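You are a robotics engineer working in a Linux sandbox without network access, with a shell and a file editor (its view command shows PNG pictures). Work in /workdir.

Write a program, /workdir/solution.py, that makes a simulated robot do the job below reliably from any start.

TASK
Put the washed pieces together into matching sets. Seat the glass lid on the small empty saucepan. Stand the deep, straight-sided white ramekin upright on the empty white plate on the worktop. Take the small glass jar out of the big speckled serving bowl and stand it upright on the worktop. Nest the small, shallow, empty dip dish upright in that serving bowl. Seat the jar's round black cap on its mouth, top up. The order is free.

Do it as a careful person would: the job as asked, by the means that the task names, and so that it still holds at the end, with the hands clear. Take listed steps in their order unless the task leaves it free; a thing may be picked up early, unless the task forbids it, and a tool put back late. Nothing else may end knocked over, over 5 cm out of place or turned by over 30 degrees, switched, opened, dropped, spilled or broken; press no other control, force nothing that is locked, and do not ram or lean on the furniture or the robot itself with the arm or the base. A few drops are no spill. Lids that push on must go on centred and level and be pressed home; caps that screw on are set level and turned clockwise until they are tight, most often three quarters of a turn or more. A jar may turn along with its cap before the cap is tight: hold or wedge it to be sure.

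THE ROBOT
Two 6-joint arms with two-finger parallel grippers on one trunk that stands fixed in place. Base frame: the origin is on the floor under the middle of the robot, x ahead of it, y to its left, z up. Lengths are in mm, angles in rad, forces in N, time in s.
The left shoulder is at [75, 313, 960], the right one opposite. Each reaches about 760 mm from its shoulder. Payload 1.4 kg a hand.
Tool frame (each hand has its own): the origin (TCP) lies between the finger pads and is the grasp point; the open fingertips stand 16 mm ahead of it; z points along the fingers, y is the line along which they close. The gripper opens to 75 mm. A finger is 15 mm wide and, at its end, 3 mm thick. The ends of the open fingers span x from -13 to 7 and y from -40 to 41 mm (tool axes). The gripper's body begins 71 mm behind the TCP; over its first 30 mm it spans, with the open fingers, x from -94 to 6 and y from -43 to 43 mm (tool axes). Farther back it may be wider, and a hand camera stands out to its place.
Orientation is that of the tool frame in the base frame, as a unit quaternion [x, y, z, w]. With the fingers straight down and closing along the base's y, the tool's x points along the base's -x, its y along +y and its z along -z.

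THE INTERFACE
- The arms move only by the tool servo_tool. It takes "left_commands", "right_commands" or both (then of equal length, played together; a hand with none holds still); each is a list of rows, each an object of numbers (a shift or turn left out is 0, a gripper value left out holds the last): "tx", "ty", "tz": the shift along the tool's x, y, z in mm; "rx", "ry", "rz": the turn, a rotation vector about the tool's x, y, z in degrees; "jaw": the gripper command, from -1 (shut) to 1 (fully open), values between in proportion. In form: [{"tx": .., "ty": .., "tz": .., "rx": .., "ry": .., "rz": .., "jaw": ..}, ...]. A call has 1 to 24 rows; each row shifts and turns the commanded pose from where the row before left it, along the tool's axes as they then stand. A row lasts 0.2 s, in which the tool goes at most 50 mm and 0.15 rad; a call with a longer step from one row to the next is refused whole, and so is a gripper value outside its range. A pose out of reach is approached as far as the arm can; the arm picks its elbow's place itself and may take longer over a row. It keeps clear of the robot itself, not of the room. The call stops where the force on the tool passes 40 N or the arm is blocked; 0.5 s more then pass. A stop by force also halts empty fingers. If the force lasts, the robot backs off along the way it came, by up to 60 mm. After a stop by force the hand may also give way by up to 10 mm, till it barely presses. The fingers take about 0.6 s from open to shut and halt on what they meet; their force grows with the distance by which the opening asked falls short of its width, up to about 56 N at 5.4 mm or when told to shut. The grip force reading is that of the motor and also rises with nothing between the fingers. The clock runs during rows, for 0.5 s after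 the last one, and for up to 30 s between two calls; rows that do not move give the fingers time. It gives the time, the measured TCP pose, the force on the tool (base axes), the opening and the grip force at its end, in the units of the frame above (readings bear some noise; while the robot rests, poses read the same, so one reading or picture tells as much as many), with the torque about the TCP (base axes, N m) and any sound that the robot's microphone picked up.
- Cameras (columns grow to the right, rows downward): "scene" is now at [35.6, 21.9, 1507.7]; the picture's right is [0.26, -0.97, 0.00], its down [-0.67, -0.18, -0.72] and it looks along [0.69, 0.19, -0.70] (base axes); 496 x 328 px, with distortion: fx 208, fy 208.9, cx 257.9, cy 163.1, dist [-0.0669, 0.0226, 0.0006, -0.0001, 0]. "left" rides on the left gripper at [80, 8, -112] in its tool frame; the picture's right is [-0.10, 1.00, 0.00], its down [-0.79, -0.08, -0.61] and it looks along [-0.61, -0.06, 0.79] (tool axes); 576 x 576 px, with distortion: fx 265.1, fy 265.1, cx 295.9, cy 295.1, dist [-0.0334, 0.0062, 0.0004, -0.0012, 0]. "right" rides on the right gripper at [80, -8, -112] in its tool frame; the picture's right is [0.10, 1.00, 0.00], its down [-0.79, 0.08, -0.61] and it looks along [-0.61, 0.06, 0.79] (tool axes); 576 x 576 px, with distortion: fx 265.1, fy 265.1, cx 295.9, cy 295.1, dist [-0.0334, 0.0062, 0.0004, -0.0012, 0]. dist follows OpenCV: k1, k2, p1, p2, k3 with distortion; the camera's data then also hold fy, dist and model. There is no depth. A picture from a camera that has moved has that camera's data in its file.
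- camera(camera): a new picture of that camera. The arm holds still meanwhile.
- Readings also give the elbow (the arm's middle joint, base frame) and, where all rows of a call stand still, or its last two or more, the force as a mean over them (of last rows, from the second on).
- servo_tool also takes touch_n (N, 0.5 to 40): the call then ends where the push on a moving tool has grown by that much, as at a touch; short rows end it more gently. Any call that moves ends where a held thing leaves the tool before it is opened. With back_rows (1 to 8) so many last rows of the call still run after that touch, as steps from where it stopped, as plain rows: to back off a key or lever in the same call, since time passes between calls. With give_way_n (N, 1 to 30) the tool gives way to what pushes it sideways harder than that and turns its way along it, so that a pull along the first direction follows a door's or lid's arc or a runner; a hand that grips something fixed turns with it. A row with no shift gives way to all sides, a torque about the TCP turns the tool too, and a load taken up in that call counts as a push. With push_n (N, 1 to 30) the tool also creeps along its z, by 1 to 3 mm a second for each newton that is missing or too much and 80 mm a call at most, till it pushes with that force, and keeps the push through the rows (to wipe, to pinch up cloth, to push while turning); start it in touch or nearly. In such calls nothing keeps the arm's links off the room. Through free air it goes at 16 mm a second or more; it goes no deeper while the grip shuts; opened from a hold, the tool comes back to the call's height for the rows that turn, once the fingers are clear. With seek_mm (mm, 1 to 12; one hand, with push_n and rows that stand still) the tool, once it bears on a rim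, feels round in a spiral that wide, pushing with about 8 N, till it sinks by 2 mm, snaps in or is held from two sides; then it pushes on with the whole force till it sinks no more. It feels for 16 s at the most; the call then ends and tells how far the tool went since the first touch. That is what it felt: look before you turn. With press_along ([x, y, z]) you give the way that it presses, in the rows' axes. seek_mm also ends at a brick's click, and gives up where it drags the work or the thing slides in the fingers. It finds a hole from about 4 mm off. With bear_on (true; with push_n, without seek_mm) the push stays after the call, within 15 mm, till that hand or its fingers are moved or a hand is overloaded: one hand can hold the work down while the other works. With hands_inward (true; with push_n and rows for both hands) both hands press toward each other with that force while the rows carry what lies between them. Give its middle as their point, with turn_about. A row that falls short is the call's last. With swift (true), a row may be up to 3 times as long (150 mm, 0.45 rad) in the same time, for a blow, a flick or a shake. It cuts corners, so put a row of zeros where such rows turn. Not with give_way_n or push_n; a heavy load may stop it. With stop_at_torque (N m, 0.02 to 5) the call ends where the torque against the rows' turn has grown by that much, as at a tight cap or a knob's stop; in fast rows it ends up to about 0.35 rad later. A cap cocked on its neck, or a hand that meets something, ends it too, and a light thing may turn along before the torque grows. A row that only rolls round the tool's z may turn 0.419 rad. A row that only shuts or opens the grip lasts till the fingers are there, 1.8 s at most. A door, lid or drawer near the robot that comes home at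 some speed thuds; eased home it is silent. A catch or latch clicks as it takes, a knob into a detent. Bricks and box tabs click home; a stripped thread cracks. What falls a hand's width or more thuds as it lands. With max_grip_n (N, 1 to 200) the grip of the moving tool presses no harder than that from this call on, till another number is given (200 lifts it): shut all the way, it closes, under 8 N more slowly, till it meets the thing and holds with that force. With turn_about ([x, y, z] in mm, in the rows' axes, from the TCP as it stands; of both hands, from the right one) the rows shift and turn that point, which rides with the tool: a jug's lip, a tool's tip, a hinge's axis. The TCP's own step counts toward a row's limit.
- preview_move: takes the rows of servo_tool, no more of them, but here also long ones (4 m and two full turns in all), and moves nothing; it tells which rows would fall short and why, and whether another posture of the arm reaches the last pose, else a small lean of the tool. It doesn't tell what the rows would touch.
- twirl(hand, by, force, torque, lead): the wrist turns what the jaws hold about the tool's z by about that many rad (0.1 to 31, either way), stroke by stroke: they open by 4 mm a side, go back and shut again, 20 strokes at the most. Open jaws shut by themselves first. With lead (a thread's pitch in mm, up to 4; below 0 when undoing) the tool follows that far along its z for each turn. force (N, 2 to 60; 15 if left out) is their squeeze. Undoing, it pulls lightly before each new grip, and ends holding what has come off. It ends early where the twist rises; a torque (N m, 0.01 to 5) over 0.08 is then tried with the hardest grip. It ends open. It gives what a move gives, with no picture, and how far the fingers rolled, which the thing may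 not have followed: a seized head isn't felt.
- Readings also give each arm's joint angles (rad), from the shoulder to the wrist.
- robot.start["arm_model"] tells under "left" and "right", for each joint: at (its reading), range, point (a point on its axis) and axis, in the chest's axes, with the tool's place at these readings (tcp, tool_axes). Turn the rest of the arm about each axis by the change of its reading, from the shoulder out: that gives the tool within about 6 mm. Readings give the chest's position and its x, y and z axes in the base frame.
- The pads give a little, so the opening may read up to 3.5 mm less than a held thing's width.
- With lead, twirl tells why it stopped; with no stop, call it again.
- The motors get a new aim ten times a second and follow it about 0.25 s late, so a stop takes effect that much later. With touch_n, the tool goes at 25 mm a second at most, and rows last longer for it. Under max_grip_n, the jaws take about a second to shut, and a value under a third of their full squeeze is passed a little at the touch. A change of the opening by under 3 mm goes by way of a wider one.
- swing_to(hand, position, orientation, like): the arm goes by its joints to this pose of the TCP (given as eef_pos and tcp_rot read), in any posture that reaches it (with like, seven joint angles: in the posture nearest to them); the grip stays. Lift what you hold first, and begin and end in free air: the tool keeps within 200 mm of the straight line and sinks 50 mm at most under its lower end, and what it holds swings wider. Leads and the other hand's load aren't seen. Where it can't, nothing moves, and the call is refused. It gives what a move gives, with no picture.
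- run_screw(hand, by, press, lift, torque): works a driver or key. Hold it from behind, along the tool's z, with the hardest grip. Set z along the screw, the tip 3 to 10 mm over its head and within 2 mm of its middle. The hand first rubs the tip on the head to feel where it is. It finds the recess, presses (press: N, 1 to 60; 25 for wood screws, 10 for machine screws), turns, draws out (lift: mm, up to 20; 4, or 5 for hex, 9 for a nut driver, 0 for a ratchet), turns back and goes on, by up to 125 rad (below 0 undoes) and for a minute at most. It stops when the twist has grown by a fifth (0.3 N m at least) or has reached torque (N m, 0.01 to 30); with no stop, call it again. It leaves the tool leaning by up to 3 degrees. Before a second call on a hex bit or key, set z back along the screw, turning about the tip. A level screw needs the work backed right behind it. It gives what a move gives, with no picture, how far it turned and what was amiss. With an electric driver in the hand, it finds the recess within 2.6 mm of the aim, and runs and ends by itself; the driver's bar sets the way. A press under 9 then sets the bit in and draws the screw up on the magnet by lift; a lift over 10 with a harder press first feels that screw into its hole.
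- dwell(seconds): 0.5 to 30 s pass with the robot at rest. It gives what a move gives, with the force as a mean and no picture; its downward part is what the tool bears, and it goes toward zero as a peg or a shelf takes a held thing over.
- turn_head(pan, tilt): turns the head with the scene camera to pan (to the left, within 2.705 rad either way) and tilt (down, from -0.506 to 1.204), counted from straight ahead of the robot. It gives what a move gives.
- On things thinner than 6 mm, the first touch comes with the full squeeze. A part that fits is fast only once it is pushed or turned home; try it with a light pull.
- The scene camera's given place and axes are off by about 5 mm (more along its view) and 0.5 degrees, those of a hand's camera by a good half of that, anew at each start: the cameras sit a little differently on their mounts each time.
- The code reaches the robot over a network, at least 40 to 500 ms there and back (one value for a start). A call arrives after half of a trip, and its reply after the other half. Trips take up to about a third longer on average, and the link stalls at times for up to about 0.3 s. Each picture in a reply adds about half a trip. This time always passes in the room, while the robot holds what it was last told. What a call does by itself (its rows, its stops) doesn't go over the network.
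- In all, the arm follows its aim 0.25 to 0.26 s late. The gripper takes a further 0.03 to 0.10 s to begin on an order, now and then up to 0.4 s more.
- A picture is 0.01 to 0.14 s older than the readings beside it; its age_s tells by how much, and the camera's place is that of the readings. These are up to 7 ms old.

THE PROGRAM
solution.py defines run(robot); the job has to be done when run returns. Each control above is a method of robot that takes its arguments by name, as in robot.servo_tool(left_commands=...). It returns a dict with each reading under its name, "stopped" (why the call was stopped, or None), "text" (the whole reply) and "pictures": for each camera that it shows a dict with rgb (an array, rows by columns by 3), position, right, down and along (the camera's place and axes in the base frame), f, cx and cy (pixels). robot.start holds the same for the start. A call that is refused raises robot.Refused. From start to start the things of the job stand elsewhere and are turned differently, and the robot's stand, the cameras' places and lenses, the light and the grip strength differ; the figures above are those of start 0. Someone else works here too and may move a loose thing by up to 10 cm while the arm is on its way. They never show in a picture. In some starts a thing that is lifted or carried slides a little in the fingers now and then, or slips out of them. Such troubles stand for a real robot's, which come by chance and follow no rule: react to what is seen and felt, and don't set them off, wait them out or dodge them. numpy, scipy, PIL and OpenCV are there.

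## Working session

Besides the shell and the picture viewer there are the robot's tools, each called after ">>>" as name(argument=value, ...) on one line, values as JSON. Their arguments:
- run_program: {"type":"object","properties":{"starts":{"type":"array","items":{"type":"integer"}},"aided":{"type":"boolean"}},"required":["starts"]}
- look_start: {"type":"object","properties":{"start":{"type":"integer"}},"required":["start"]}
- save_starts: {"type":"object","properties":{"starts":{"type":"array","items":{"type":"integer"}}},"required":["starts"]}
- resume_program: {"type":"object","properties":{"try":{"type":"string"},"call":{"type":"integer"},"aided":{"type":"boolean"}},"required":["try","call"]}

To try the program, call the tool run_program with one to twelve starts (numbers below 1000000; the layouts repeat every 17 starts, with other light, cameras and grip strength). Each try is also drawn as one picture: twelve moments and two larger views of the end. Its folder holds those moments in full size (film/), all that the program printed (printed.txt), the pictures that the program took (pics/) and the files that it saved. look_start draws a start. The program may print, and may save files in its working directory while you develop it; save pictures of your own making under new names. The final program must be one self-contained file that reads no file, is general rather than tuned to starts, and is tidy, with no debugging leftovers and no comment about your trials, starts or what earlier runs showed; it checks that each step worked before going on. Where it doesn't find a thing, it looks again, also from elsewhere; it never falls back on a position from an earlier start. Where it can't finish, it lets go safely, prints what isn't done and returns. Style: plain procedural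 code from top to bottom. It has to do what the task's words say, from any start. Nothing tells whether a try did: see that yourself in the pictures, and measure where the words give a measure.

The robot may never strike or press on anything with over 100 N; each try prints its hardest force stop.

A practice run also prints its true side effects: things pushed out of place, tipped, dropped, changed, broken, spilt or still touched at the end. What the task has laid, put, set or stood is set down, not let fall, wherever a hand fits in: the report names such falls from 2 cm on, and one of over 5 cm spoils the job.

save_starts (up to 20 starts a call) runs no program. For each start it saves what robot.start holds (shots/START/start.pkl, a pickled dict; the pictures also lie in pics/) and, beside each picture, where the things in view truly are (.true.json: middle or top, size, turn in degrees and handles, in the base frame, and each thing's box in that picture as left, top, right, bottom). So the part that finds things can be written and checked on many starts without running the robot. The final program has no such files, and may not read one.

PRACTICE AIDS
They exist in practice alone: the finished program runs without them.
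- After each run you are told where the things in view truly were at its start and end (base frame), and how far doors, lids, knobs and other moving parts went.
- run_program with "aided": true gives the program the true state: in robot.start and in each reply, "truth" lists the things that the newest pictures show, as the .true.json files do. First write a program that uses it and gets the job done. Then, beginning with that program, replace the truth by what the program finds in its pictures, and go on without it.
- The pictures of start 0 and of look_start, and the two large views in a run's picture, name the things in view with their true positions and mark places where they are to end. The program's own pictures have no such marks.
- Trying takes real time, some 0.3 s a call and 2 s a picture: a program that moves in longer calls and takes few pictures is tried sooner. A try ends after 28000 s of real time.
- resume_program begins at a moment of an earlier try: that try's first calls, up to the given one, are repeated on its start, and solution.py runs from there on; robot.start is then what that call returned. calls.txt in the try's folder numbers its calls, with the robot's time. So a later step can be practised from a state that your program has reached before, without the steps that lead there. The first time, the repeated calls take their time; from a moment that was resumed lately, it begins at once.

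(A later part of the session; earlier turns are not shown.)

View /workdir/runs/016_start10/film.png

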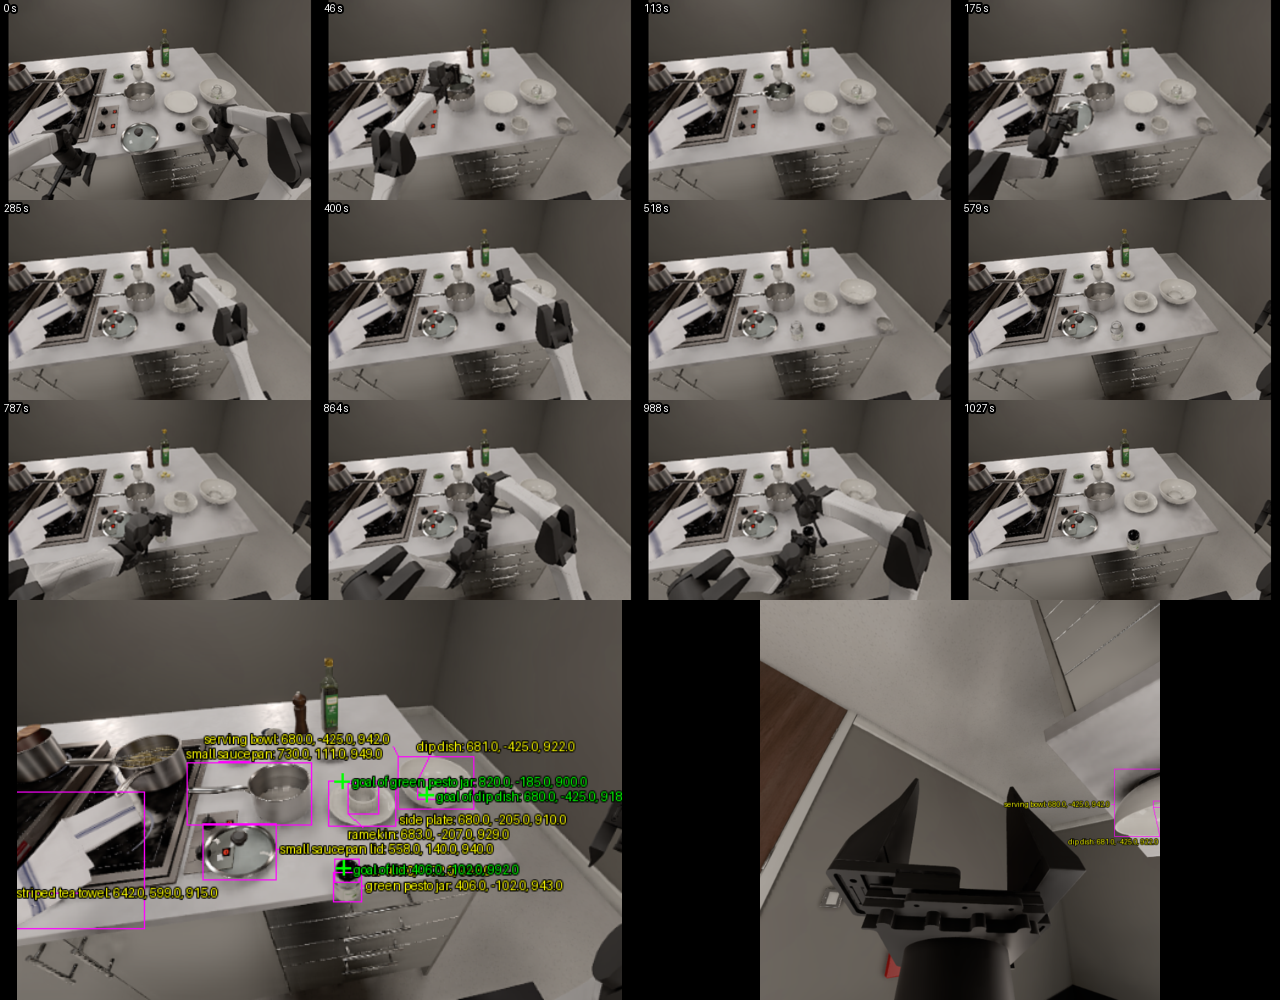

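```bash
cd /workdir/dev; cat p1.py
```

```text
"""Puts the washed pieces together: lid on pan, ramekin on plate, jar out and capped, dish in bowl.

All the pieces are bodies of revolution. Their outlines are fitted to the edges in every picture, and
one Gaussian belief holds where they are and how far the arms and cameras are off their readings.
Lengths are in mm, angles in rad unless named otherwise, and poses are 4 x 4 matrices.
"""
import cv2
import numpy as np
from numpy.linalg import inv, norm

TOP = 900.0
SIDE = {'left': 1, 'right': -1}
OTHER = {'left': 'right', 'right': 'left'}

# Half sections (radius, height, 1 where the corner shows as a crease), from the foot outward and up.
PROFILES = {
    'bowl': [(0, 0, 0), (39, 0, 0), (46.5, 5, 0), (70.3, 20.4, 0), (87.8, 38, 0), (100.9, 61, 0),
             (105.8, 83.5, 1), (105, 85, 0), (103.2, 85, 0), (102.3, 83.8, 1), (96.5, 61, 0), (84, 40, 0),
             (67, 23, 0), (42, 8, 0), (0, 7, 0)],
    'plate': [(0, 0, 0), (60, 0, 0), (69, 3.5, 0), (86, 9.2, 0), (100.2, 18.6, 1), (99.2, 20, 0), (96, 19, 0),
              (85, 12.5, 0), (62, 7, 0), (0, 7, 0)],
    'pan': [(0, 0, 0), (75, 0, 0), (81, 2.5, 0), (84, 9, 0), (84, 88, 0), (87.5, 92.3, 1), (86.3, 93.7, 0),
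            (84, 91, 0), (82, 87, 1), (81.5, 5, 0), (0, 4, 0)],
    'lid': [(0, 0, 0), (80, 0, 0), (80.6, 7, 0), (89.5, 7.2, 0), (89.9, 10.5, 1), (82, 13.7, 1), (50, 23.5, 0),
            (11.5, 31.5, 1), (9.5, 37.5, 0), (11, 43.5, 0), (18.8, 47.7, 0), (20.7, 52, 0), (20.2, 55.2, 0),
            (17, 57.3, 0), (12, 58, 1), (0, 58, 0)],
    'cap': [(0, 0, 0), (25.2, 0, 0), (24.7, 11, 0), (23, 12.5, 0), (0, 12.5, 0)],
    'ramekin': [(0, 0, 0), (41.3, 0, 0), (42.7, 2, 0), (43.8, 36, 0), (45, 37.3, 0), (45, 44.8, 1),
                (43.9, 46, 0), (41.6, 46, 0), (40.6, 44.7, 1), (38.5, 6, 0), (0, 5, 0)],
    'dish': [(0, 0, 0), (24, 0, 0), (27.5, 3, 0), (35.2, 10, 0), (39.3, 16.5, 0), (42.4, 28.8, 1), (41.7, 30, 0),
             (40.3, 30, 0), (39.6, 28.8, 1), (36.5, 17.5, 0), (32.5, 11.5, 0), (23, 5, 0), (0, 4, 0)],
    'jar': [(0, 0, 0), (27.5, 0, 0), (30, 4, 0), (30, 53, 1), (29.7, 58, 0), (27, 65, 0), (24.2, 70, 1),
            (22.8, 76, 0), (23, 80, 0), (22.2, 85.2, 1), (20, 86, 0), (0, 86, 0)],
}
# What each loose piece can rest on besides the worktop: that thing, the height there, the room to the sides.
SEATS = {'lid': ('pan', 86, 8), 'ramekin': ('plate', 6.5, 45), 'dish': ('bowl', 7, 30), 'jar': ('bowl', 7, 25),
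         'cap': ('jar', 80, 6)}
# What marks each thing: the least fit of its outline, the greatest brightness of its middle and the range of
# that of its face (both against the surroundings), and the range of its face against its rim.
LOOKS = {'bowl': (.34, 1.3, (.7, 1.3), (0, 9)), 'plate': (.36, 1.5, (.85, 1.5), (0, 9)),
         'pan': (.25, .85, (.2, .75), (0, 9)), 'lid': (.19, .6, (.55, 1.05), (0, 9)),
         'jar': (.14, 1.2, (.6, 1.3), (0, 9)), 'cap': (.5, .9, (0, .5), (0, 9)),
         'ramekin': (.22, 1.0, (.45, 1.0), (0, .84)), 'dish': (.24, 1.4, (.6, 1.3), (.9, 9))}

# Edges of the right hand's fingers as its camera sees them: side, then (x, y beyond the pad, z) in tool axes.
FINGER_EDGES = [(-1, [(8.7, 2.1, 7.7), (7.7, 6.6, -14.2), (8.0, 22.0, -51.6), (6.4, 23.2, -68.2)]),
                (1, [(8.0, 1.9, 7.8), (8.6, 5.6, -15.8), (8.2, 22.8, -55.6)]),
                (-1, [(-9.0, 0, 11.3), (-43.9, 0, -44.6)]), (1, [(-9.8, 0, 11.9), (-47.2, 0, -42.5)])]
FINGER_HULL = np.array([(5, -2, 19), (5, 5, 19), (-11, -2, 15), (-11, 5, 15), (10, -2, 8), (10, 9, -15),
                        (10, -2, -65), (10, 25, -53), (10, 25, -65), (-60, -2, -60), (-60, 25, -60)], float)

# The belief: six numbers for each entry, with their spread before anything is seen.
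SPREADS = {'scene': [4, 4, 6, .008, .008, .008]}
for side in SIDE:
    SPREADS[side, 'joints'] = [.012, .025, .025, .04, .015, .015]
    SPREADS[side, 'tool'] = [3, 3, 3, .025, .025, .025]
    SPREADS[side, 'flex'] = [2, 2, 2, .007, .007, .007]
    SPREADS[side, 'mount'] = [2, 2, 3.3, .005, .005, .005]
STANDING = [6, 6, .3, .002, .002, .002]
SPREADS.update({name: STANDING for name in PROFILES})
SLOT = {key: slice(6 * i, 6 * i + 6) for i, key in enumerate(SPREADS)}
OUTLINE_ERROR = np.diag(np.square([.3, .3, .4, .006, .006, .006]))

# How far a piece may have slid in the fingers, or have been shifted where it stands, since it was last seen.
SLIDE, SHIFT = np.array([5, 1.5, 5, .08, .14, .08]), np.array([10, 10, 0, 0, 0, 0])
SUPPORT = .4

# The joints' friction as an angle, the first joint's play, and the joints' ranges with a margin.
FRICTION = np.array([.0035, .0105, .0075, .0055, .0037, .0055])
PLAY = np.array([.003, 0, 0, 0, 0, 0])
# How far each joint gives for a newton at a lever of one mm, and what the pieces weigh.
GIVE = np.array([0, 9, 12.5, 52, 0, 0]) * 1e-6
WEIGHTS = {'lid': 3.8, 'ramekin': 2.2, 'jar': 1.1, 'dish': .7, 'cap': .1, None: 0}
LOWEST = np.array([-2.4, -1.4, .46, -1.5, -1.5, -2.0])
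HIGHEST = np.array([2.4, 1.9, 2.9, 1.5, 1.5, 2.0])

# How each piece is pinched: radius and height of the pinch, depth of the fingertips below it, the opening to
# come with, the range of the opening that holds it, the tool's tilts to choose from and its lean (degrees).
PINCHES = {'lid': (0, 52, None, 75, (33, 46), range(30, 90, 5), 0),
           'jar': (0, 50, 17, 75, (52, 64), range(25, 70, 5), 0),
           'cap': (0, 7, 6, 75, (44, 54), range(15, 55, 5), 0),
           'ramekin': (41.5, 40, 17, 40, (3, 14), range(25, 70, 5), 2),
           'dish': (39.3, 24, 9, 28, (1.2, 12), range(25, 60, 5), 12)}
EMPTY = 1.2
PAD = np.array([(8, 0, -68), (8, 0, -15), (8.5, 0, 8), (5, 0, 16.5), (-9.5, 0, 12), (-46, 0, -43), (-80, 0, -68)])

# The slants at which each piece may be set down where reach or room ask for it.
SLANTS = {'lid': (0, .07, .14), 'jar': (0, .07, .14), 'cap': (0, .04), 'ramekin': (0, .07, .14), 'dish': (0, .12, .24)}
# How closely each piece is aligned before it is lowered, and how high it hovers meanwhile.
ALIGNING = {'lid': (2.5, 16), 'jar': (5, 16), 'cap': (1, 12), 'ramekin': (5, 16), 'dish': (5, 16)}
# How far off its seat's middle, how proud and how tilted a piece may end.
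LIMITS = {'lid': (5, 4, .03), 'jar': (np.inf, 4, .1), 'cap': (4, 3, .09), 'ramekin': (25, 4, .08), 'dish': (28, 5, .17)}
# Screwing: one stroke in degrees, the opening between strokes, and the twist (N m) at which the cap is tight.
STROKE, REGRIP, TIGHT = 75, 64, .5

belief, arms, things, shapes, worktop = {}, {}, {}, {}, {}


class Setback(Exception):
    """A step did not work: its arguments are why, and the thing that was missed, if any."""


# ---------------------------------------------------------------- poses and the arm

def frame(shift=(0, 0, 0), turn=(0, 0, 0)):
    pose = np.eye(4)
    pose[:3, :3] = cv2.Rodrigues(np.array(turn, float))[0]
    pose[:3, 3] = shift
    return pose


def twist(pose):
    return np.r_[pose[:3, 3], cv2.Rodrigues(pose[:3, :3].copy())[0].ravel()]


def carry_points(pose, points):
    return points @ pose[:3, :3].T + pose[:3, 3]


def tool_frame(place, heading, tilt, lean=0):
    """A tool that points down, is tilted away from the robot and leant sideways (degrees)."""
    return (frame(place, (0, 0, np.radians(heading))) @ frame(turn=(np.radians(lean), 0, 0))
            @ frame(turn=(0, -np.radians(tilt), 0)) @ np.diag([-1., 1, -1, 1]))


def shoulder(hand):
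    return np.array([60., 300 * SIDE[hand], 960])


def forward(hand, q):
    return (frame(shoulder(hand), (0, 0, q[0])) @ frame((20, 0, 0), (0, q[1], 0))
            @ frame((0, 0, 264), (0, q[2] - .2402, 0)) @ frame((0, 0, 252.2), (0, q[3] + .2402, 0))
            @ frame((0, 0, 74), (-q[4], 0, 0)) @ frame(turn=(0, 0, q[5])) @ frame((44, 0, 166.4)))


def inverse(hand, pose):
    """The joint angles for a tool pose, and the span from shoulder to wrist that it needs."""
    across, along = pose[:3, 0], pose[:3, 2]
    wrist = pose[:3, 3] - 166.4 * along - 44 * across - shoulder(hand)
    base = np.arctan2(wrist[1], wrist[0])
    out = np.array([np.cos(base), np.sin(base), 0])
    pitch = np.arctan2(along @ out, along[2]) % (2 * np.pi)
    ahead, up = wrist @ out - 20 - 74 * np.sin(pitch), wrist[2] - 74 * np.cos(pitch)
    span = np.hypot(ahead, up)
    bend = np.arccos(np.clip((span ** 2 - 264 ** 2 - 252.2 ** 2) / (2 * 264 * 252.2), -1, 1))
    upper = np.arctan2(ahead, up) - np.arctan2(252.2 * np.sin(bend), 264 + 252.2 * np.cos(bend))
    unrolled = out * np.cos(pitch) - (0, 0, np.sin(pitch))
    return np.array([base, upper, bend + .2402, pitch - upper - bend - .2402,
                     np.arcsin(np.clip(along[1] * out[0] - along[0] * out[1], -1, 1)),
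                     np.arctan2(np.linalg.det([unrolled, across, along]), unrolled @ across)]), span


# ---------------------------------------------------------------- the belief

def offset(key, state=None):
    values = (belief['mean'] if state is None else state)[SLOT[key]]
    return frame(values[:3], values[3:])


def tool_pose(hand, state=None, joints=None):
    """Where the tool truly is, at the present joint readings or at given ones."""
    state = belief['mean'] if state is None else state
    joints = arms[hand]['joints'] + arms[hand]['slack'] if joints is None else joints
    return (forward(hand, joints + state[SLOT[hand, 'joints']])
            @ offset((hand, 'tool'), state) @ offset((hand, 'flex'), state))


def thing_pose(name, state=None):
    thing = things[name]
    base = tool_pose(thing['hand'], state) if thing['hand'] else frame(thing['at'])
    return base @ offset(name, state) @ thing['grip']


def place_of(name):
    return thing_pose(name)[:3, 3]


def camera_pose(view, state=None):
    camera = view['camera']
    if camera == 'scene':
        return view['given'] @ offset('scene', state)
    return tool_pose(camera, state) @ arms[camera]['mount'] @ offset((camera, 'mount'), state)


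def seen_pose(view, name, state):
    pose = tool_pose(view['camera'], state) if name == 'fingers' else thing_pose(name, state)
    return inv(camera_pose(view, state)) @ pose


def forget(key, keep=0.0, spread=None):
    """Lets an entry of the belief fall back toward zero and toward its spread."""
    slot = SLOT[key]
    belief['mean'][slot] *= keep
    belief['cov'][slot] *= keep
    belief['cov'][:, slot] *= keep
    loosen(np.sqrt(1 - keep ** 2) * np.array(SPREADS[key] if spread is None else spread), key)


def loosen(spread, *keys):
    """Allows for an unknown change that some entries of the belief have made together."""
    for one in keys:
        for other in keys:
            belief['cov'][SLOT[one], SLOT[other]] += np.diag(np.square(spread))


def set_standing(name, place, on=None, spread=STANDING):
    things[name] = {'hand': None, 'at': np.array(place, float), 'grip': np.eye(4), 'on': on, 'checked': False}
    forget(name, spread=spread)


# ---------------------------------------------------------------- shapes

def make_shape(profile):
    radius, height, crease = np.array(profile, float).T
    normal = np.c_[np.diff(height), -np.diff(radius)]
    solid = np.zeros((int(4 * height.max()) + 321, int(4 * radius.max()) + 161), np.uint8)
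    cv2.fillPoly(solid, [np.round(64 * np.c_[radius, height + 40]).astype(np.int32)], 1, shift=4)
    field = (cv2.distanceTransform(1 - solid, cv2.DIST_L2, 5) - cv2.distanceTransform(solid, cv2.DIST_L2, 5)) / 4
    return {'r': radius, 'z': height, 'crease': crease > 0, 'normal': normal / norm(normal, axis=1)[:, None],
            'field': field, 'radius': radius.max(), 'height': height.max()}


def distance(shape, points):
    """How far points (in the thing's own axes) are from its surface, up to about 40 mm."""
    field = shape['field']
    row = np.clip(4 * points[..., 2] + 160.5, 0, field.shape[0] - 1).astype(int)
    column = np.minimum(4 * np.hypot(points[..., 0], points[..., 1]) + .5, field.shape[1] - 1).astype(int)
    return field[row, column]


def hidden(shape, points, eye, slack):
    length = norm(eye - points, axis=1)
    ray = (eye - points) / length[:, None]
    middle, reach = np.array([0, 0, shape['height'] / 2]), np.hypot(shape['radius'], shape['height'] / 2)
    closest = ((middle - points) * ray).sum(1)
    near = (norm(points + closest[:, None] * ray - middle, axis=1) < reach) & (closest > -reach)
    steps = np.clip(closest[near, None] + np.arange(-reach, reach, 1.5), 1.5, length[near, None])
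    result = np.zeros(len(points), bool)
    result[near] = (distance(shape, points[near, None] + steps[..., None] * ray[near, None]) < slack).any(1)
    return result


def contour(shape, eye, gap):
    """Points and tangents of the silhouettes and creases that are seen from the eye."""
    r, z, n = shape['r'], shape['z'], shape['normal']
    away, bearing = np.hypot(eye[0], eye[1]) + 1e-6, np.arctan2(eye[1], eye[0])
    found = []
    for i in range(1, len(r) - 1):
        count = max(12, int(2 * np.pi * r[i] / gap))
        angle = (np.arange(count) + .5) * 2 * np.pi / count
        before, after = (n[j, 0] * (away * np.cos(angle) - r[i]) + n[j, 1] * (eye[2] - z[i]) for j in (i - 1, i))
        convex = n[i - 1, 0] * n[i, 1] > n[i - 1, 1] * n[i, 0]
        angle = bearing + angle[(before * after < 0) & convex | shape['crease'][i] & ((before > 0) | (after > 0))]
        cos, sin = np.cos(angle), np.sin(angle)
        found.append(np.c_[r[i] * cos, r[i] * sin, z[i] + 0 * cos, -sin, cos, 0 * cos])
    for i in np.flatnonzero(n[:, 0] > .05):
        grazing = (r[i] - n[i, 1] * (eye[2] - z[i]) / n[i, 0]) / away
        count = round(np.hypot(r[i + 1] - r[i], z[i + 1] - z[i]) / gap)
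        if abs(grazing) < 1 and count:
            share = (np.arange(count) + .5) / count
            radius, height = r[i] + share * (r[i + 1] - r[i]), z[i] + share * (z[i + 1] - z[i])
            for angle in (bearing + np.arccos(grazing), bearing - np.arccos(grazing)):
                cos, sin = np.cos(angle), np.sin(angle)
                tangent = np.tile([-n[i, 1] * cos, -n[i, 1] * sin, n[i, 0]], (count, 1))
                found.append(np.c_[radius * cos, radius * sin, height, tangent])
    found = np.vstack(found)
    found = found[~hidden(shape, found[:, :3], eye, -.45)]
    return found[:, :3], found[:, 3:]


def finger_contour(hand):
    points, tangents = [], []
    for side, corners in FINGER_EDGES:
        corners = (np.array(corners) + (0, arms[hand]['opening'] / 2, 0)) * (1, -side * SIDE[hand], 1)
        for start, end in zip(corners, corners[1:]):
            points.append(start + np.linspace(.1, .9, 12)[:, None] * (end - start))
            tangents.append(np.tile((end - start) / norm(end - start), (12, 1)))
    return np.vstack(points), np.vstack(tangents)


# ---------------------------------------------------------------- pictures

def project(view, points):
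    lens = view['picture']
    k1, k2, p1, p2 = lens['dist'][:4]
    depth = np.maximum(points[..., 2], 1e-3)
    x, y = points[..., 0] / depth, points[..., 1] / depth
    square = np.minimum(x * x + y * y, 9)
    gain = 1 + k1 * square + k2 * square ** 2
    pixels = np.stack([lens['f'] * (x * gain + 2 * p1 * x * y + p2 * (square + 2 * x * x)) + lens['cx'],
                       lens['fy'] * (y * gain + 2 * p2 * x * y + p1 * (square + 2 * y * y)) + lens['cy']], -1)
    pixels[(depth < 20) | (square > 3.5)] = -1e4
    return pixels


def sample(image, pixels):
    flat = pixels.astype(np.float32).reshape(len(pixels), -1, 2)
    values = cv2.remap(image, flat, None, cv2.INTER_LINEAR)
    return values.reshape(pixels.shape[:-1] + image.shape[2:])


def given_pose(picture):
    pose = frame(picture['position'])
    left, _, right = np.linalg.svd(np.array([picture['right'], picture['down'], picture['along']], float).T)
    pose[:3, :3] = left @ right
    return pose


def make_view(camera, picture):
    """A picture with its colour gradients, its edge directions and the part that the hand leaves free."""
    rgb = picture['rgb'].astype(np.float32)
    grey = rgb.mean(2)
    mixed = cv2.GaussianBlur(rgb, (0, 0), .8) @ np.float32([[1 / 3, .5, .7], [1 / 3, .5, -.7], [1 / 3, -1, 0]])
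    level = 8 * (cv2.GaussianBlur(grey, (0, 0), 8)[..., None] + 25)
    gx, gy = cv2.Sobel(mixed, -1, 1, 0) / level, cv2.Sobel(mixed, -1, 0, 1) / level
    energy = (gx * gx + gy * gy).sum(2)
    noise = 4 * np.median(energy) + .004 ** 2
    scale = energy + noise + .7 * cv2.GaussianBlur(energy, (0, 0), 3)
    free = np.zeros(grey.shape, np.float32)
    free[4:-4, 4:-4] = 1
    view = {'camera': camera, 'picture': picture, 'given': given_pose(picture), 'grey': grey, 'gx': gx, 'gy': gy,
            'noise': noise, 'free': free}
    if camera in arms:
        to_camera = inv(arms[camera]['mount'] @ offset((camera, 'mount')))
        for side in (-1, 1):
            hull = (FINGER_HULL + (0, arms[camera]['opening'] / 2, 0)) * (1, side, 1)
            pixels = project(view, carry_points(to_camera, hull))
            cv2.fillConvexPoly(free, cv2.convexHull(np.round(pixels).astype(np.int32)), 0)
        free[378:, 60:520] = 0
    view['lines'] = np.dstack([(gx * gx - gy * gy).sum(2), (2 * gx * gy).sum(2)]) * (free / scale)[..., None]
    return view


def agreement(lines, pixels, normal):
    """How well the picture's edges run along an outline: 1 along it, -1 across it."""
    found = sample(lines, pixels)
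    return found[..., 0] * (normal[:, 0] ** 2 - normal[:, 1] ** 2) + found[..., 1] * 2 * normal[:, 0] * normal[:, 1]


def outlines(view, state, names, spacing=4):
    """The visible outline of each thing in the picture, and how it shifts with a twist of that thing."""
    focal = view['picture']['f']
    poses = {name: seen_pose(view, name, state) for name in {*things, *names}}
    result = {}
    for name in names:
        pose = poses[name]
        if name == 'fingers':
            gap, (points, tangents) = 3, finger_contour(view['camera'])
        else:
            gap = max(1.5, spacing * norm(pose[:3, 3]) / focal)
            points, tangents = contour(shapes[name], inv(pose)[:3, 3], gap)
            keep = sample(view['free'], project(view, carry_points(pose, points))[:, None])[:, 0] > .99
            if name == 'cap' and things[name]['hand']:
                keep &= points[:, 2] < 9  # seen from so low, the glossy top has no sure edge
            for other in things:
                if other != name:
                    back = inv(poses[other])
                    keep[keep] = ~hidden(shapes[other], carry_points(back @ pose, points[keep]), back[:3, 3], .3)
            points, tangents = points[keep], tangents[keep]
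        if len(points) < 8:
            continue
        seen = carry_points(pose, points)
        pixels = project(view, seen)
        shift = np.stack([100 * (project(view, seen + .01 * axis) - pixels) for axis in pose[:3, :3].T], 2)
        run = np.einsum('pij,pj->pi', shift, tangents)
        length = norm(run, axis=1) + 1e-9
        result[name] = {'pixels': pixels, 'normal': run[:, ::-1] * (1, -1) / length[:, None],
                        'shift': np.dstack([shift, np.cross(points[:, None], shift)]),
                        'weight': np.minimum(length * gap / spacing, 1), 'blur': .3 * focal / seen[:, 2]}
    return result


def edges_near(view, outline, reach):
    """Offsets and strengths of the edges that run beside each point of an outline."""
    steps = np.arange(-reach, reach + .01, .5)
    normal = outline['normal'][:, None]
    tangent = normal[..., ::-1] * (-1, 1)
    pixels = (outline['pixels'][:, None] + steps[:, None] * normal)[:, :, None]
    pixels = pixels + np.array([[-1.5], [0], [1.5]]) * tangent[:, None]
    gx, gy = sample(view['gx'], pixels).mean(2), sample(view['gy'], pixels).mean(2)
    across, along = (((gx * way[..., :1] + gy * way[..., 1:]) ** 2).sum(2) for way in (normal, tangent))
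    size = np.sqrt(across)
    before, here, after = size[:, :-2], size[:, 1:-1], size[:, 2:]
    peak = (here >= before) & (here > after)
    offsets = steps[1:-1] + .25 * peak * (before - after) / np.minimum(before - 2 * here + after, -1e-9)
    around = cv2.GaussianBlur(across, (0, 1), sigmaX=5, borderType=cv2.BORDER_REPLICATE)
    strength = np.maximum(across - 2 * along, 0) / (across + view['noise'] + .7 * around)
    return offsets, strength[:, 1:-1] * peak


def slopes(view, names):
    """How each thing's pose in the camera changes with the belief."""
    state, camera = belief['mean'], view['camera']
    result = {}
    for name in names:
        back = inv(seen_pose(view, name, state))
        result[name] = np.zeros((6, len(state)))
        for key, slot in SLOT.items():
            if key in (name, camera) or key[0] == camera:
                for i in range(slot.start, slot.stop):
                    moved = state.copy()
                    moved[i] += 1e-4
                    result[name][:, i] = twist(back @ seen_pose(view, name, moved)) / 1e-4
    return result


def rough_fit(view, state, cov, names, slope):
    """Draws many guesses about a state and keeps the one whose outlines lie best on the edges."""
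    values, vectors = np.linalg.eigh(cov)
    draws = np.random.default_rng(0).standard_normal((2500, len(state))) @ (vectors * np.sqrt(abs(values))).T
    draws[0] = 0
    for scale, blur in ((1.2, 2.5), (.45, 1.8), (.2, 1.2)):
        lines = cv2.GaussianBlur(view['lines'], (0, 0), blur)
        score = np.zeros(len(draws))
        for name, outline in outlines(view, state, names, 8).items():
            moves = scale * draws @ slope[name].T @ outline['shift'].reshape(-1, 6).T
            pixels = outline['pixels'] + moves.reshape(len(draws), -1, 2)
            score += agreement(lines, pixels, outline['normal']) @ outline['weight']
        state = state + scale * draws[score.argmax()]
    return state


def fine_fit(view, state, names, slope, widths):
    """Pulls the outlines onto the edges. Gives the new belief, each outline's support and an overall score."""
    prior = inv(belief['cov'])
    for width in widths:
        found = outlines(view, state, names)
        edges = {name: edges_near(view, outline, 3 * width + 2) for name, outline in found.items()}
        step = np.zeros(len(state))
        for _ in range(5):
            stiffness, pull = prior.copy(), prior @ (belief['mean'] - state)
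            support, score = {}, 0
            for name, outline in found.items():
                offsets, strength = edges[name]
                rows = np.einsum('pi,pij->pj', outline['normal'], outline['shift'])
                sigma = np.hypot(width, outline['blur'])
                miss = (offsets - (rows @ (slope[name] @ step))[:, None]) / sigma[:, None]
                votes = strength * np.exp(-.5 * miss ** 2)
                total = votes.sum(1) + 1e-9
                matched = outline['weight'] * total / (total + .15)
                weighted = rows.T * .3 * matched / sigma ** 2
                local = weighted @ rows
                damped = slope[name].T @ inv(np.eye(6) + local @ OUTLINE_ERROR)
                stiffness += damped @ local @ slope[name]
                pull += damped @ weighted @ ((votes * offsets).sum(1) / total)
                support[name] = (matched.sum() / outline['weight'].sum(), outline['weight'].sum())
                score += matched.sum()
            step = np.linalg.solve(stiffness, pull)
        state = state + step
    change = state - belief['mean']
    return {'mean': state, 'cov': inv(stiffness), 'support': support, 'score': score - .5 * change @ prior @ change}


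def fit(view, wanted=()):
    """The belief that best explains a picture, tried from the present one and from a wide search."""
    names = list(things)
    slope = slopes(view, names)
    state = rough_fit(view, belief['mean'], belief['cov'], [n for n in names if not things[n]['hand']], slope)
    for name in wanted:
        own = np.zeros_like(belief['cov'])
        own[SLOT[name], SLOT[name]] = belief['cov'][SLOT[name], SLOT[name]]
        state = rough_fit(view, state, own, [name], slope)
    fits = [fine_fit(view, start, names, slope, (2.5, 1.5, .9)) for start in (belief['mean'], state)]
    return max(fits, key=lambda result: result['score'])


def adopt(result):
    belief['mean'], belief['cov'] = result['mean'], (result['cov'] + result['cov'].T) / 2


def calibrate_mount(view, widths):
    """Finds how the hand's camera sits on its mount from where the open fingers show."""
    slope = slopes(view, ['fingers'])
    adopt(fine_fit(view, belief['mean'], ['fingers'], slope, widths))


def read(reply):
    """Takes the arms' readings from a reply, and follows the play in the first joint."""
    for hand, arm in arms.items():
        angle, flip = reply[hand + '_joint angles'], -SIDE[hand]
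        joints = np.array([flip * angle[0], angle[1], angle[3], angle[4], flip * (np.pi / 2 - angle[5]),
                           flip * angle[6]])
        change = joints - arm.get('joints', joints)
        arm['slack'] = np.clip(arm['slack'] - change, -PLAY, PLAY)
        arm.update(joints=joints, opening=reply[hand + '_opening'], moment=reply[hand + '_moment'][2])


def begin(start):
    for table in (belief, arms, things, worktop):
        table.clear()
    worktop.update(doubted=[], capped=False, tight=False)
    shapes.update({name: make_shape(profile) for name, profile in PROFILES.items()})
    belief['cov'] = np.diag(np.square(np.concatenate(list(SPREADS.values()))))
    belief['mean'] = np.zeros(len(belief['cov']))
    for hand in SIDE:
        arms[hand] = {'slack': np.zeros(6), 'way': np.zeros(6), 'sag': np.zeros(6), 'known': False, 'wide': 75}
    read(start)
    for hand, arm in arms.items():
        arm['aim'], arm['looked'] = arm['joints'].copy(), forward(hand, arm['joints'])
        arm['mount'] = inv(arm['looked']) @ given_pose(start['pictures'][hand])
        calibrate_mount(make_view(hand, start['pictures'][hand]), (8, 6, 4, 2.5, 1.5, 1))


def drift(hand):
    """What was known of the arm's bending fades with the way that it has gone since its last picture."""
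    pose = forward(hand, arms[hand]['joints'])
    gone = twist(inv(arms[hand]['looked']) @ pose)
    forget((hand, 'flex'), np.exp(-(norm(gone[:3]) + 150 * norm(gone[3:]) + 3) / 250))
    arms[hand]['looked'] = pose
```

```bash
cd /workdir/dev; cat p2.py; cat wrap.py; cat mk.sh lg.sh
```

```text
# ---------------------------------------------------------------- finding things

def grey_at(view, points):
    """The picture's brightness at points of the room; not a number where it does not show them."""
    pixels = project(view, carry_points(inv(camera_pose(view)), points))
    return np.where(sample(view['free'], pixels) > .99, sample(view['grey'], pixels), np.nan)


def grid(xs, ys, height):
    return np.stack(np.meshgrid(xs, ys, [height], indexing='ij'), -1)[:, :, 0]


def innermost_rise(across, grey):
    """Where the brightness last steps up along a whole line."""
    step = np.median(np.nan_to_num(np.log((grey[6:] + 5) / (grey[:-6] + 5))), axis=1)
    if step.max() < .1:
        return None
    last = np.flatnonzero(step >= .1)[-1]
    return across[3 + max(range(max(last - 6, 0), last + 1), key=lambda i: step[i])]


def find_worktop(view):
    """Finds the front and right edges of the worktop. Tells whether both show."""
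    xs, ys = np.arange(180, 600, 2.), np.arange(-760, -60, 2.)
    front = innermost_rise(xs, grey_at(view, grid(xs, np.arange(-240, 240, 4.), TOP)))
    right = front and innermost_rise(ys, grey_at(view, grid(front + np.arange(10, 700, 4.), ys, TOP)).T)
    if right:
        worktop.update(front=front, right=right)
    return bool(right)


def outline_scores(view, name, xs, ys, height):
    """How well the thing's outline fits the picture at each place of a grid."""
    camera = camera_pose(view)
    back, shape = inv(camera), shapes[name]
    scores = np.zeros((len(xs), len(ys)))
    for i in range(0, len(xs), 24):
        for j in range(0, len(ys), 24):
            places = grid(xs[i:i + 24], ys[j:j + 24], height)
            middle = places.mean((0, 1))
            points, tangents = contour(shape, camera[:3, 3] - middle, max(shape['radius'] / 7, 4))
            run = (project(view, carry_points(back, middle + points + .1 * tangents))
                   - project(view, carry_points(back, middle + points)))
            length = norm(run, axis=1) + 1e-9
            pixels = project(view, carry_points(back, places.reshape(-1, 1, 3) + points))
            along = agreement(view['lines'], pixels, run[:, ::-1] * (1, -1) / length[:, None])
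            scores[i:i + 24, j:j + 24] = (along @ length / length.sum()).reshape(places.shape[:2])
    return scores


def ring(radius, height, count=16):
    angle = np.arange(count) * 2 * np.pi / count
    return np.c_[radius * np.cos(angle), radius * np.sin(angle), np.full(count, height)]


def tone_misfit(view, name, place):
    """How much darker or lighter the place is than the thing would be."""
    def tones(radius, height):
        return np.nan_to_num(grey_at(view, place + ring(radius, height))) + 1

    if name == 'jar' and worktop['capped']:
        name, place = 'cap', place + (0, 0, SEATS['cap'][1])
    radius, height = shapes[name]['radius'], shapes[name]['height']
    around = np.percentile(tones(radius + 25, 0), 75)
    middle, face = np.median(tones(.1 * radius, height)), np.median(tones(.6 * radius, height))
    rim = np.median(np.max([tones(radius - inset, height) for inset in (1, 2.5, 4)], axis=0))
    _, lightest, on_worktop, on_rim = LOOKS[name]
    return max(0, middle / around - lightest, on_worktop[0] - face / around, face / around - on_worktop[1],
               2 * (on_rim[0] - face / rim), 2 * (face / rim - on_rim[1]))


def candidates(view, name):
    """The best places for a thing, as (score, place, what it rests on): on the worktop or on its seat."""
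    step = 3.5 if view['camera'] == 'scene' else 2.5
    areas = [(worktop['front'] + np.arange(0, 480, step), worktop['right'] + np.arange(0, 820, step), TOP, None)]
    seat, height, room = SEATS.get(name, (None, 0, 0))
    if seat in things:
        x, y, z = place_of(seat)
        areas.append((x + np.arange(-room, room, 2.), y + np.arange(-room, room, 2.), z + height, seat))
    found = []
    for xs, ys, height, on in areas:
        scores = outline_scores(view, name, xs, ys, height)
        peaks = np.argwhere(scores == cv2.dilate(scores, np.ones((9, 9))))
        for i, j in sorted(peaks, key=lambda peak: -scores[tuple(peak)])[:12]:
            place = np.array([xs[i], ys[j], height])
            if min(norm((place - shoulder(hand))[:2]) for hand in SIDE) < 800:
                doubts = sum(other == name and norm(place - spot) < 15 for other, spot in worktop['doubted'])
                found.append((scores[i, j] - tone_misfit(view, name, place) - .1 * doubts, place, on))
    return sorted(found, key=lambda entry: -entry[0])


def has_room(name, place, on):
    """Whether a thing could stand there without running into another one."""
    return all(norm((place - place_of(other))[:2]) > shapes[name]['radius'] + shapes[other]['radius'] - 30
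               for other, thing in things.items()
               if other not in (name, on) and thing['on'] != name and not thing['hand'])


def is_missed(result, name):
    """Whether a thing would be in view where it is thought to be, but does not show there."""
    support, length = result['support'].get(name, (0, 0))
    return length >= 8 and support < SUPPORT


def find_missing(view):
    """Searches a picture for each thing whose place is not known."""
    for name in LOOKS:
        if name in things:
            continue
        for score, place, on in candidates(view, name):
            if score + .05 * bool(on) >= LOOKS[name][0] and has_room(name, place, on):
                set_standing(name, place, on)
                break


def take_view(robot, camera):
    if camera in arms:
        drift(camera)
    return make_view(camera, robot.camera(camera=camera)['pictures'][camera])


def search_scene(robot):
    """Checks the known things in a picture of the head's camera, and finds the others."""
    view = take_view(robot, 'scene')
    if 'front' not in worktop and not find_worktop(view):
        return
    if things:
        result = fit(view)
        kept = [name for name, thing in things.items() if thing['hand'] or not is_missed(result, name)]
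        for name in set(things) - set(kept) - {things[name]['on'] for name in kept}:
            del things[name]
    find_missing(view)
    if things:
        adopt(fit(view))


def look(robot, hand, *wanted):
    """Updates the belief from the hand's camera. The wanted things may have moved a little, but have to show."""
    view = take_view(robot, hand)
    for name in wanted:
        loosen(.08 * (SLIDE if things[name]['hand'] else SHIFT), name)
    if arms[hand]['opening'] > 72 and not held_by(hand):
        calibrate_mount(view, (1.5, 1))
    result = fit(view, wanted)
    for name in wanted:
        steady = belief['cov'].copy()
        loosen(SLIDE if things[name]['hand'] else SHIFT, name)
        moved = fit(view, wanted)
        if moved['score'] > result['score'] + 2 + .05 * moved['support'].get(name, (0, 0))[1]:
            result = moved
        else:
            belief['cov'] = steady
    for name in wanted:
        if is_missed(result, name):
            raise Setback(f'the {name} is not where it was thought to be', name)
        things[name]['checked'] = True
    adopt(result)
    arms[hand]['known'] = arms[hand]['known'] or bool(wanted)


def lose(name):
    """Drops a thing that did not show where it was thought to stand, and doubts that place from now on."""
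    if name in things and not things[name]['hand']:
        worktop['doubted'].append((name, place_of(name)))
        del things[name]


def held_by(hand):
    return next((name for name, thing in things.items() if thing['hand'] == hand), None)


# ---- development wrapper
import copy as _copy, pickle as _pickle, traceback as _tb, sys as _sys
_run, _look, _fit, _take, _send = run, look, fit, take_view, send
_LOG, _TXT, _TRUE = [], [], {}
_NAMES = {'small saucepan lid': 'lid', 'small saucepan': 'pan', 'ramekin': 'ramekin', 'side plate': 'plate',
          'green pesto jar': 'jar', 'dip dish': 'dish', 'serving bowl': 'bowl', 'lid': 'cap'}
def _v(a, n=1): return '[' + ' '.join(f'{x:.{n}f}' for x in a) + ']'
def _where():
    f = _sys._getframe(2); out = []
    while f and f.f_code.co_name != 'run':
        if not f.f_code.co_name.startswith(('_', '<')): out.append(f.f_code.co_name)
        f = f.f_back
    return '/'.join(out[::-1])
class _Proxy:
    def __init__(s, r): s.r = r; s.start = r.start; s.n = 0; s.last = r.start
    def __getattr__(s, k):
        f = getattr(s.r, k)
        if not callable(f) or isinstance(f, type): return f
        def call(**kw):
            rep = f(**kw); s.n += 1
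            if 'left_eef_pos' in rep: s.last = rep
            for t in rep.get('truth', []):
                if t['name'] in _NAMES:
                    c = np.array(t['centre'], float); a = np.radians(t['yaw'])
                    if t['name'] == 'small saucepan': c[:2] -= 83 * np.array([np.cos(a), np.sin(a)])
                    _TRUE[_NAMES[t['name']]] = (c, t.get('tilt'), s.n, t['yaw'])
            extra = [l for l in rep['text'].split('\n') if any(w in l for w in ('sound', 'heard', 'reach', 'stopp', 'left the', 'slip', 'torque', 'ended'))]
            if extra or rep['stopped']: _TXT.append(f"  !! call {s.n} {rep['stopped']} {extra}")
            _LOG.append(dict(call=k, n=s.n, kw=kw, rep={a: b for a, b in rep.items() if a != 'pictures'}))
            return rep
        return call
def take_view(robot, camera):
    v = _take(robot, camera)
    _LOG[-1].update(picture=dict(v['picture'], rgb=cv2.imencode('.png', v['picture']['rgb'])[1]), camera=camera, where=_where())
    return v
_adopt, _scene = adopt, search_scene
def _entry(): return [l for l in _LOG if 'picture' in l][-1]
def fit(view, wanted=()):
    e = _entry()
    if 'state' not in e or view['camera'] == 'scene': e.update(state=_copy.deepcopy((belief, arms, things, worktop)), wanted=wanted, true=dict(_TRUE), c0=camera_pose(view), fits=[])
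    r = _fit(view, wanted); e['result'] = _copy.deepcopy(r); e['fits'].append(r['score']); e['view'] = view
    return r
def adopt(result):
    if _LOG and 'picture' in _LOG[-1] and 'fingers' not in result['support']: _LOG[-1]['result'] = _copy.deepcopy(result)
    _adopt(result)
def _report():
    e = _entry()
    if 'view' not in e: return
    view, r, wanted = e.pop('view'), e['result'], e['wanted']
    d = twist(inv(e['c0']) @ camera_pose(view, r['mean']))
    line = f"L{e['n']} {view['camera'][:2]} {e['where']} d{norm(d[:3]):.0f}/{np.degrees(norm(d[3:])):.1f} " + ' '.join(f"{k[:3]}{'*' * (k in wanted)} {a:.2f}/{b:.0f}" for k, (a, b) in r['support'].items() if k in wanted or not wanted or a < .45)
    if len(e['fits']) > 1: line += ' gain ' + _v(np.array(e['fits'][1:]) - e['fits'][0], 0) + (' MOVED' if r['score'] != e['fits'][0] else '')
    for k in (wanted or things):
        p = thing_pose(k, r['mean'])
        line += ('\n      ' if not wanted else ' | ') + f"{k} {_v(p[:3, 3])} t{np.degrees(np.arccos(min(p[2, 2], 1))):.1f}"
        if k in _TRUE: line += f" err{_v(carry_points(p, np.array([0, 0, shapes[k]['height'] / 2])) - _TRUE[k][0])} tt{_TRUE[k][1]}" + ('' if _TRUE[k][2] == e['n'] else ' old')
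    if 'tighten' in e['where'] and 'cap' in _TRUE: line += f" yaw {_TRUE['cap'][3]} {_TRUE['jar'][3]} z{_TRUE['cap'][0][2]}"
    _TXT.append(line)
def look(robot, hand, *wanted):
    try: return _look(robot, hand, *wanted)
    finally: _report()
def search_scene(robot):
    try: return _scene(robot)
    finally: _report()
_print = print
def print(*a): _TXT.append('  >> ' + ' '.join(map(str, a))); _print(*a)
def send(robot, hand, *a, **k):
    try: _send(robot, hand, *a, **k)
    finally:
        a = arms[hand]; t = tool_pose(hand); d = (t - tool_pose(hand, joints=a.get('due', a['joints']) + a['slack']))[:3, 3]; r = robot.last
        _TXT.append(f"m{robot.n} t{r['time']:.0f} {hand[0]} {_where()} {_v(t[:3, 3], 0)} short{_v(d)} F{_v(r[hand + '_wrist_force'], 0)} o{a['opening']:.1f}/{r[hand + '_grip_force']:.0f}" + (f" M{a['moment']:.2f}" if 'tighten' in _where() else ''))
def run(robot):
    try: _run(_Proxy(robot))
    except BaseException:
        _TXT.append(_tb.format_exc()); print(_tb.format_exc()[-600:])
    finally:
        for e in _LOG: e.pop('view', None)
        open('dev.txt', 'w').write('\n'.join(_TXT) + '\n'); _pickle.dump(_LOG, open('log.pkl', 'wb'))
#!/bin/bash
cd /workdir/dev
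if [ "$1" = final ]; then cat p1.py p2.py p3.py > ../solution.py; else cat p1.py p2.py p3.py wrap.py > ../solution.py; fi
python -m py_compile ../solution.py && wc -l ../solution.py
#!/bin/bash
# lg.sh run first last : the log between two call numbers, compact
awk -v a=${2:-0} -v b=${3:-9999} '/^[mL][0-9]/{n=substr($1,2)+0; sc=($2=="sc")} n>=a&&n<=b&&!(sc&&/^ +[a-z]+ \[/)' /workdir/runs/$1/dev.txt | sed -e 's#/follow##; s#go_straight#go#; s#/look##; s#^      #  #' | cut -c1-190
```

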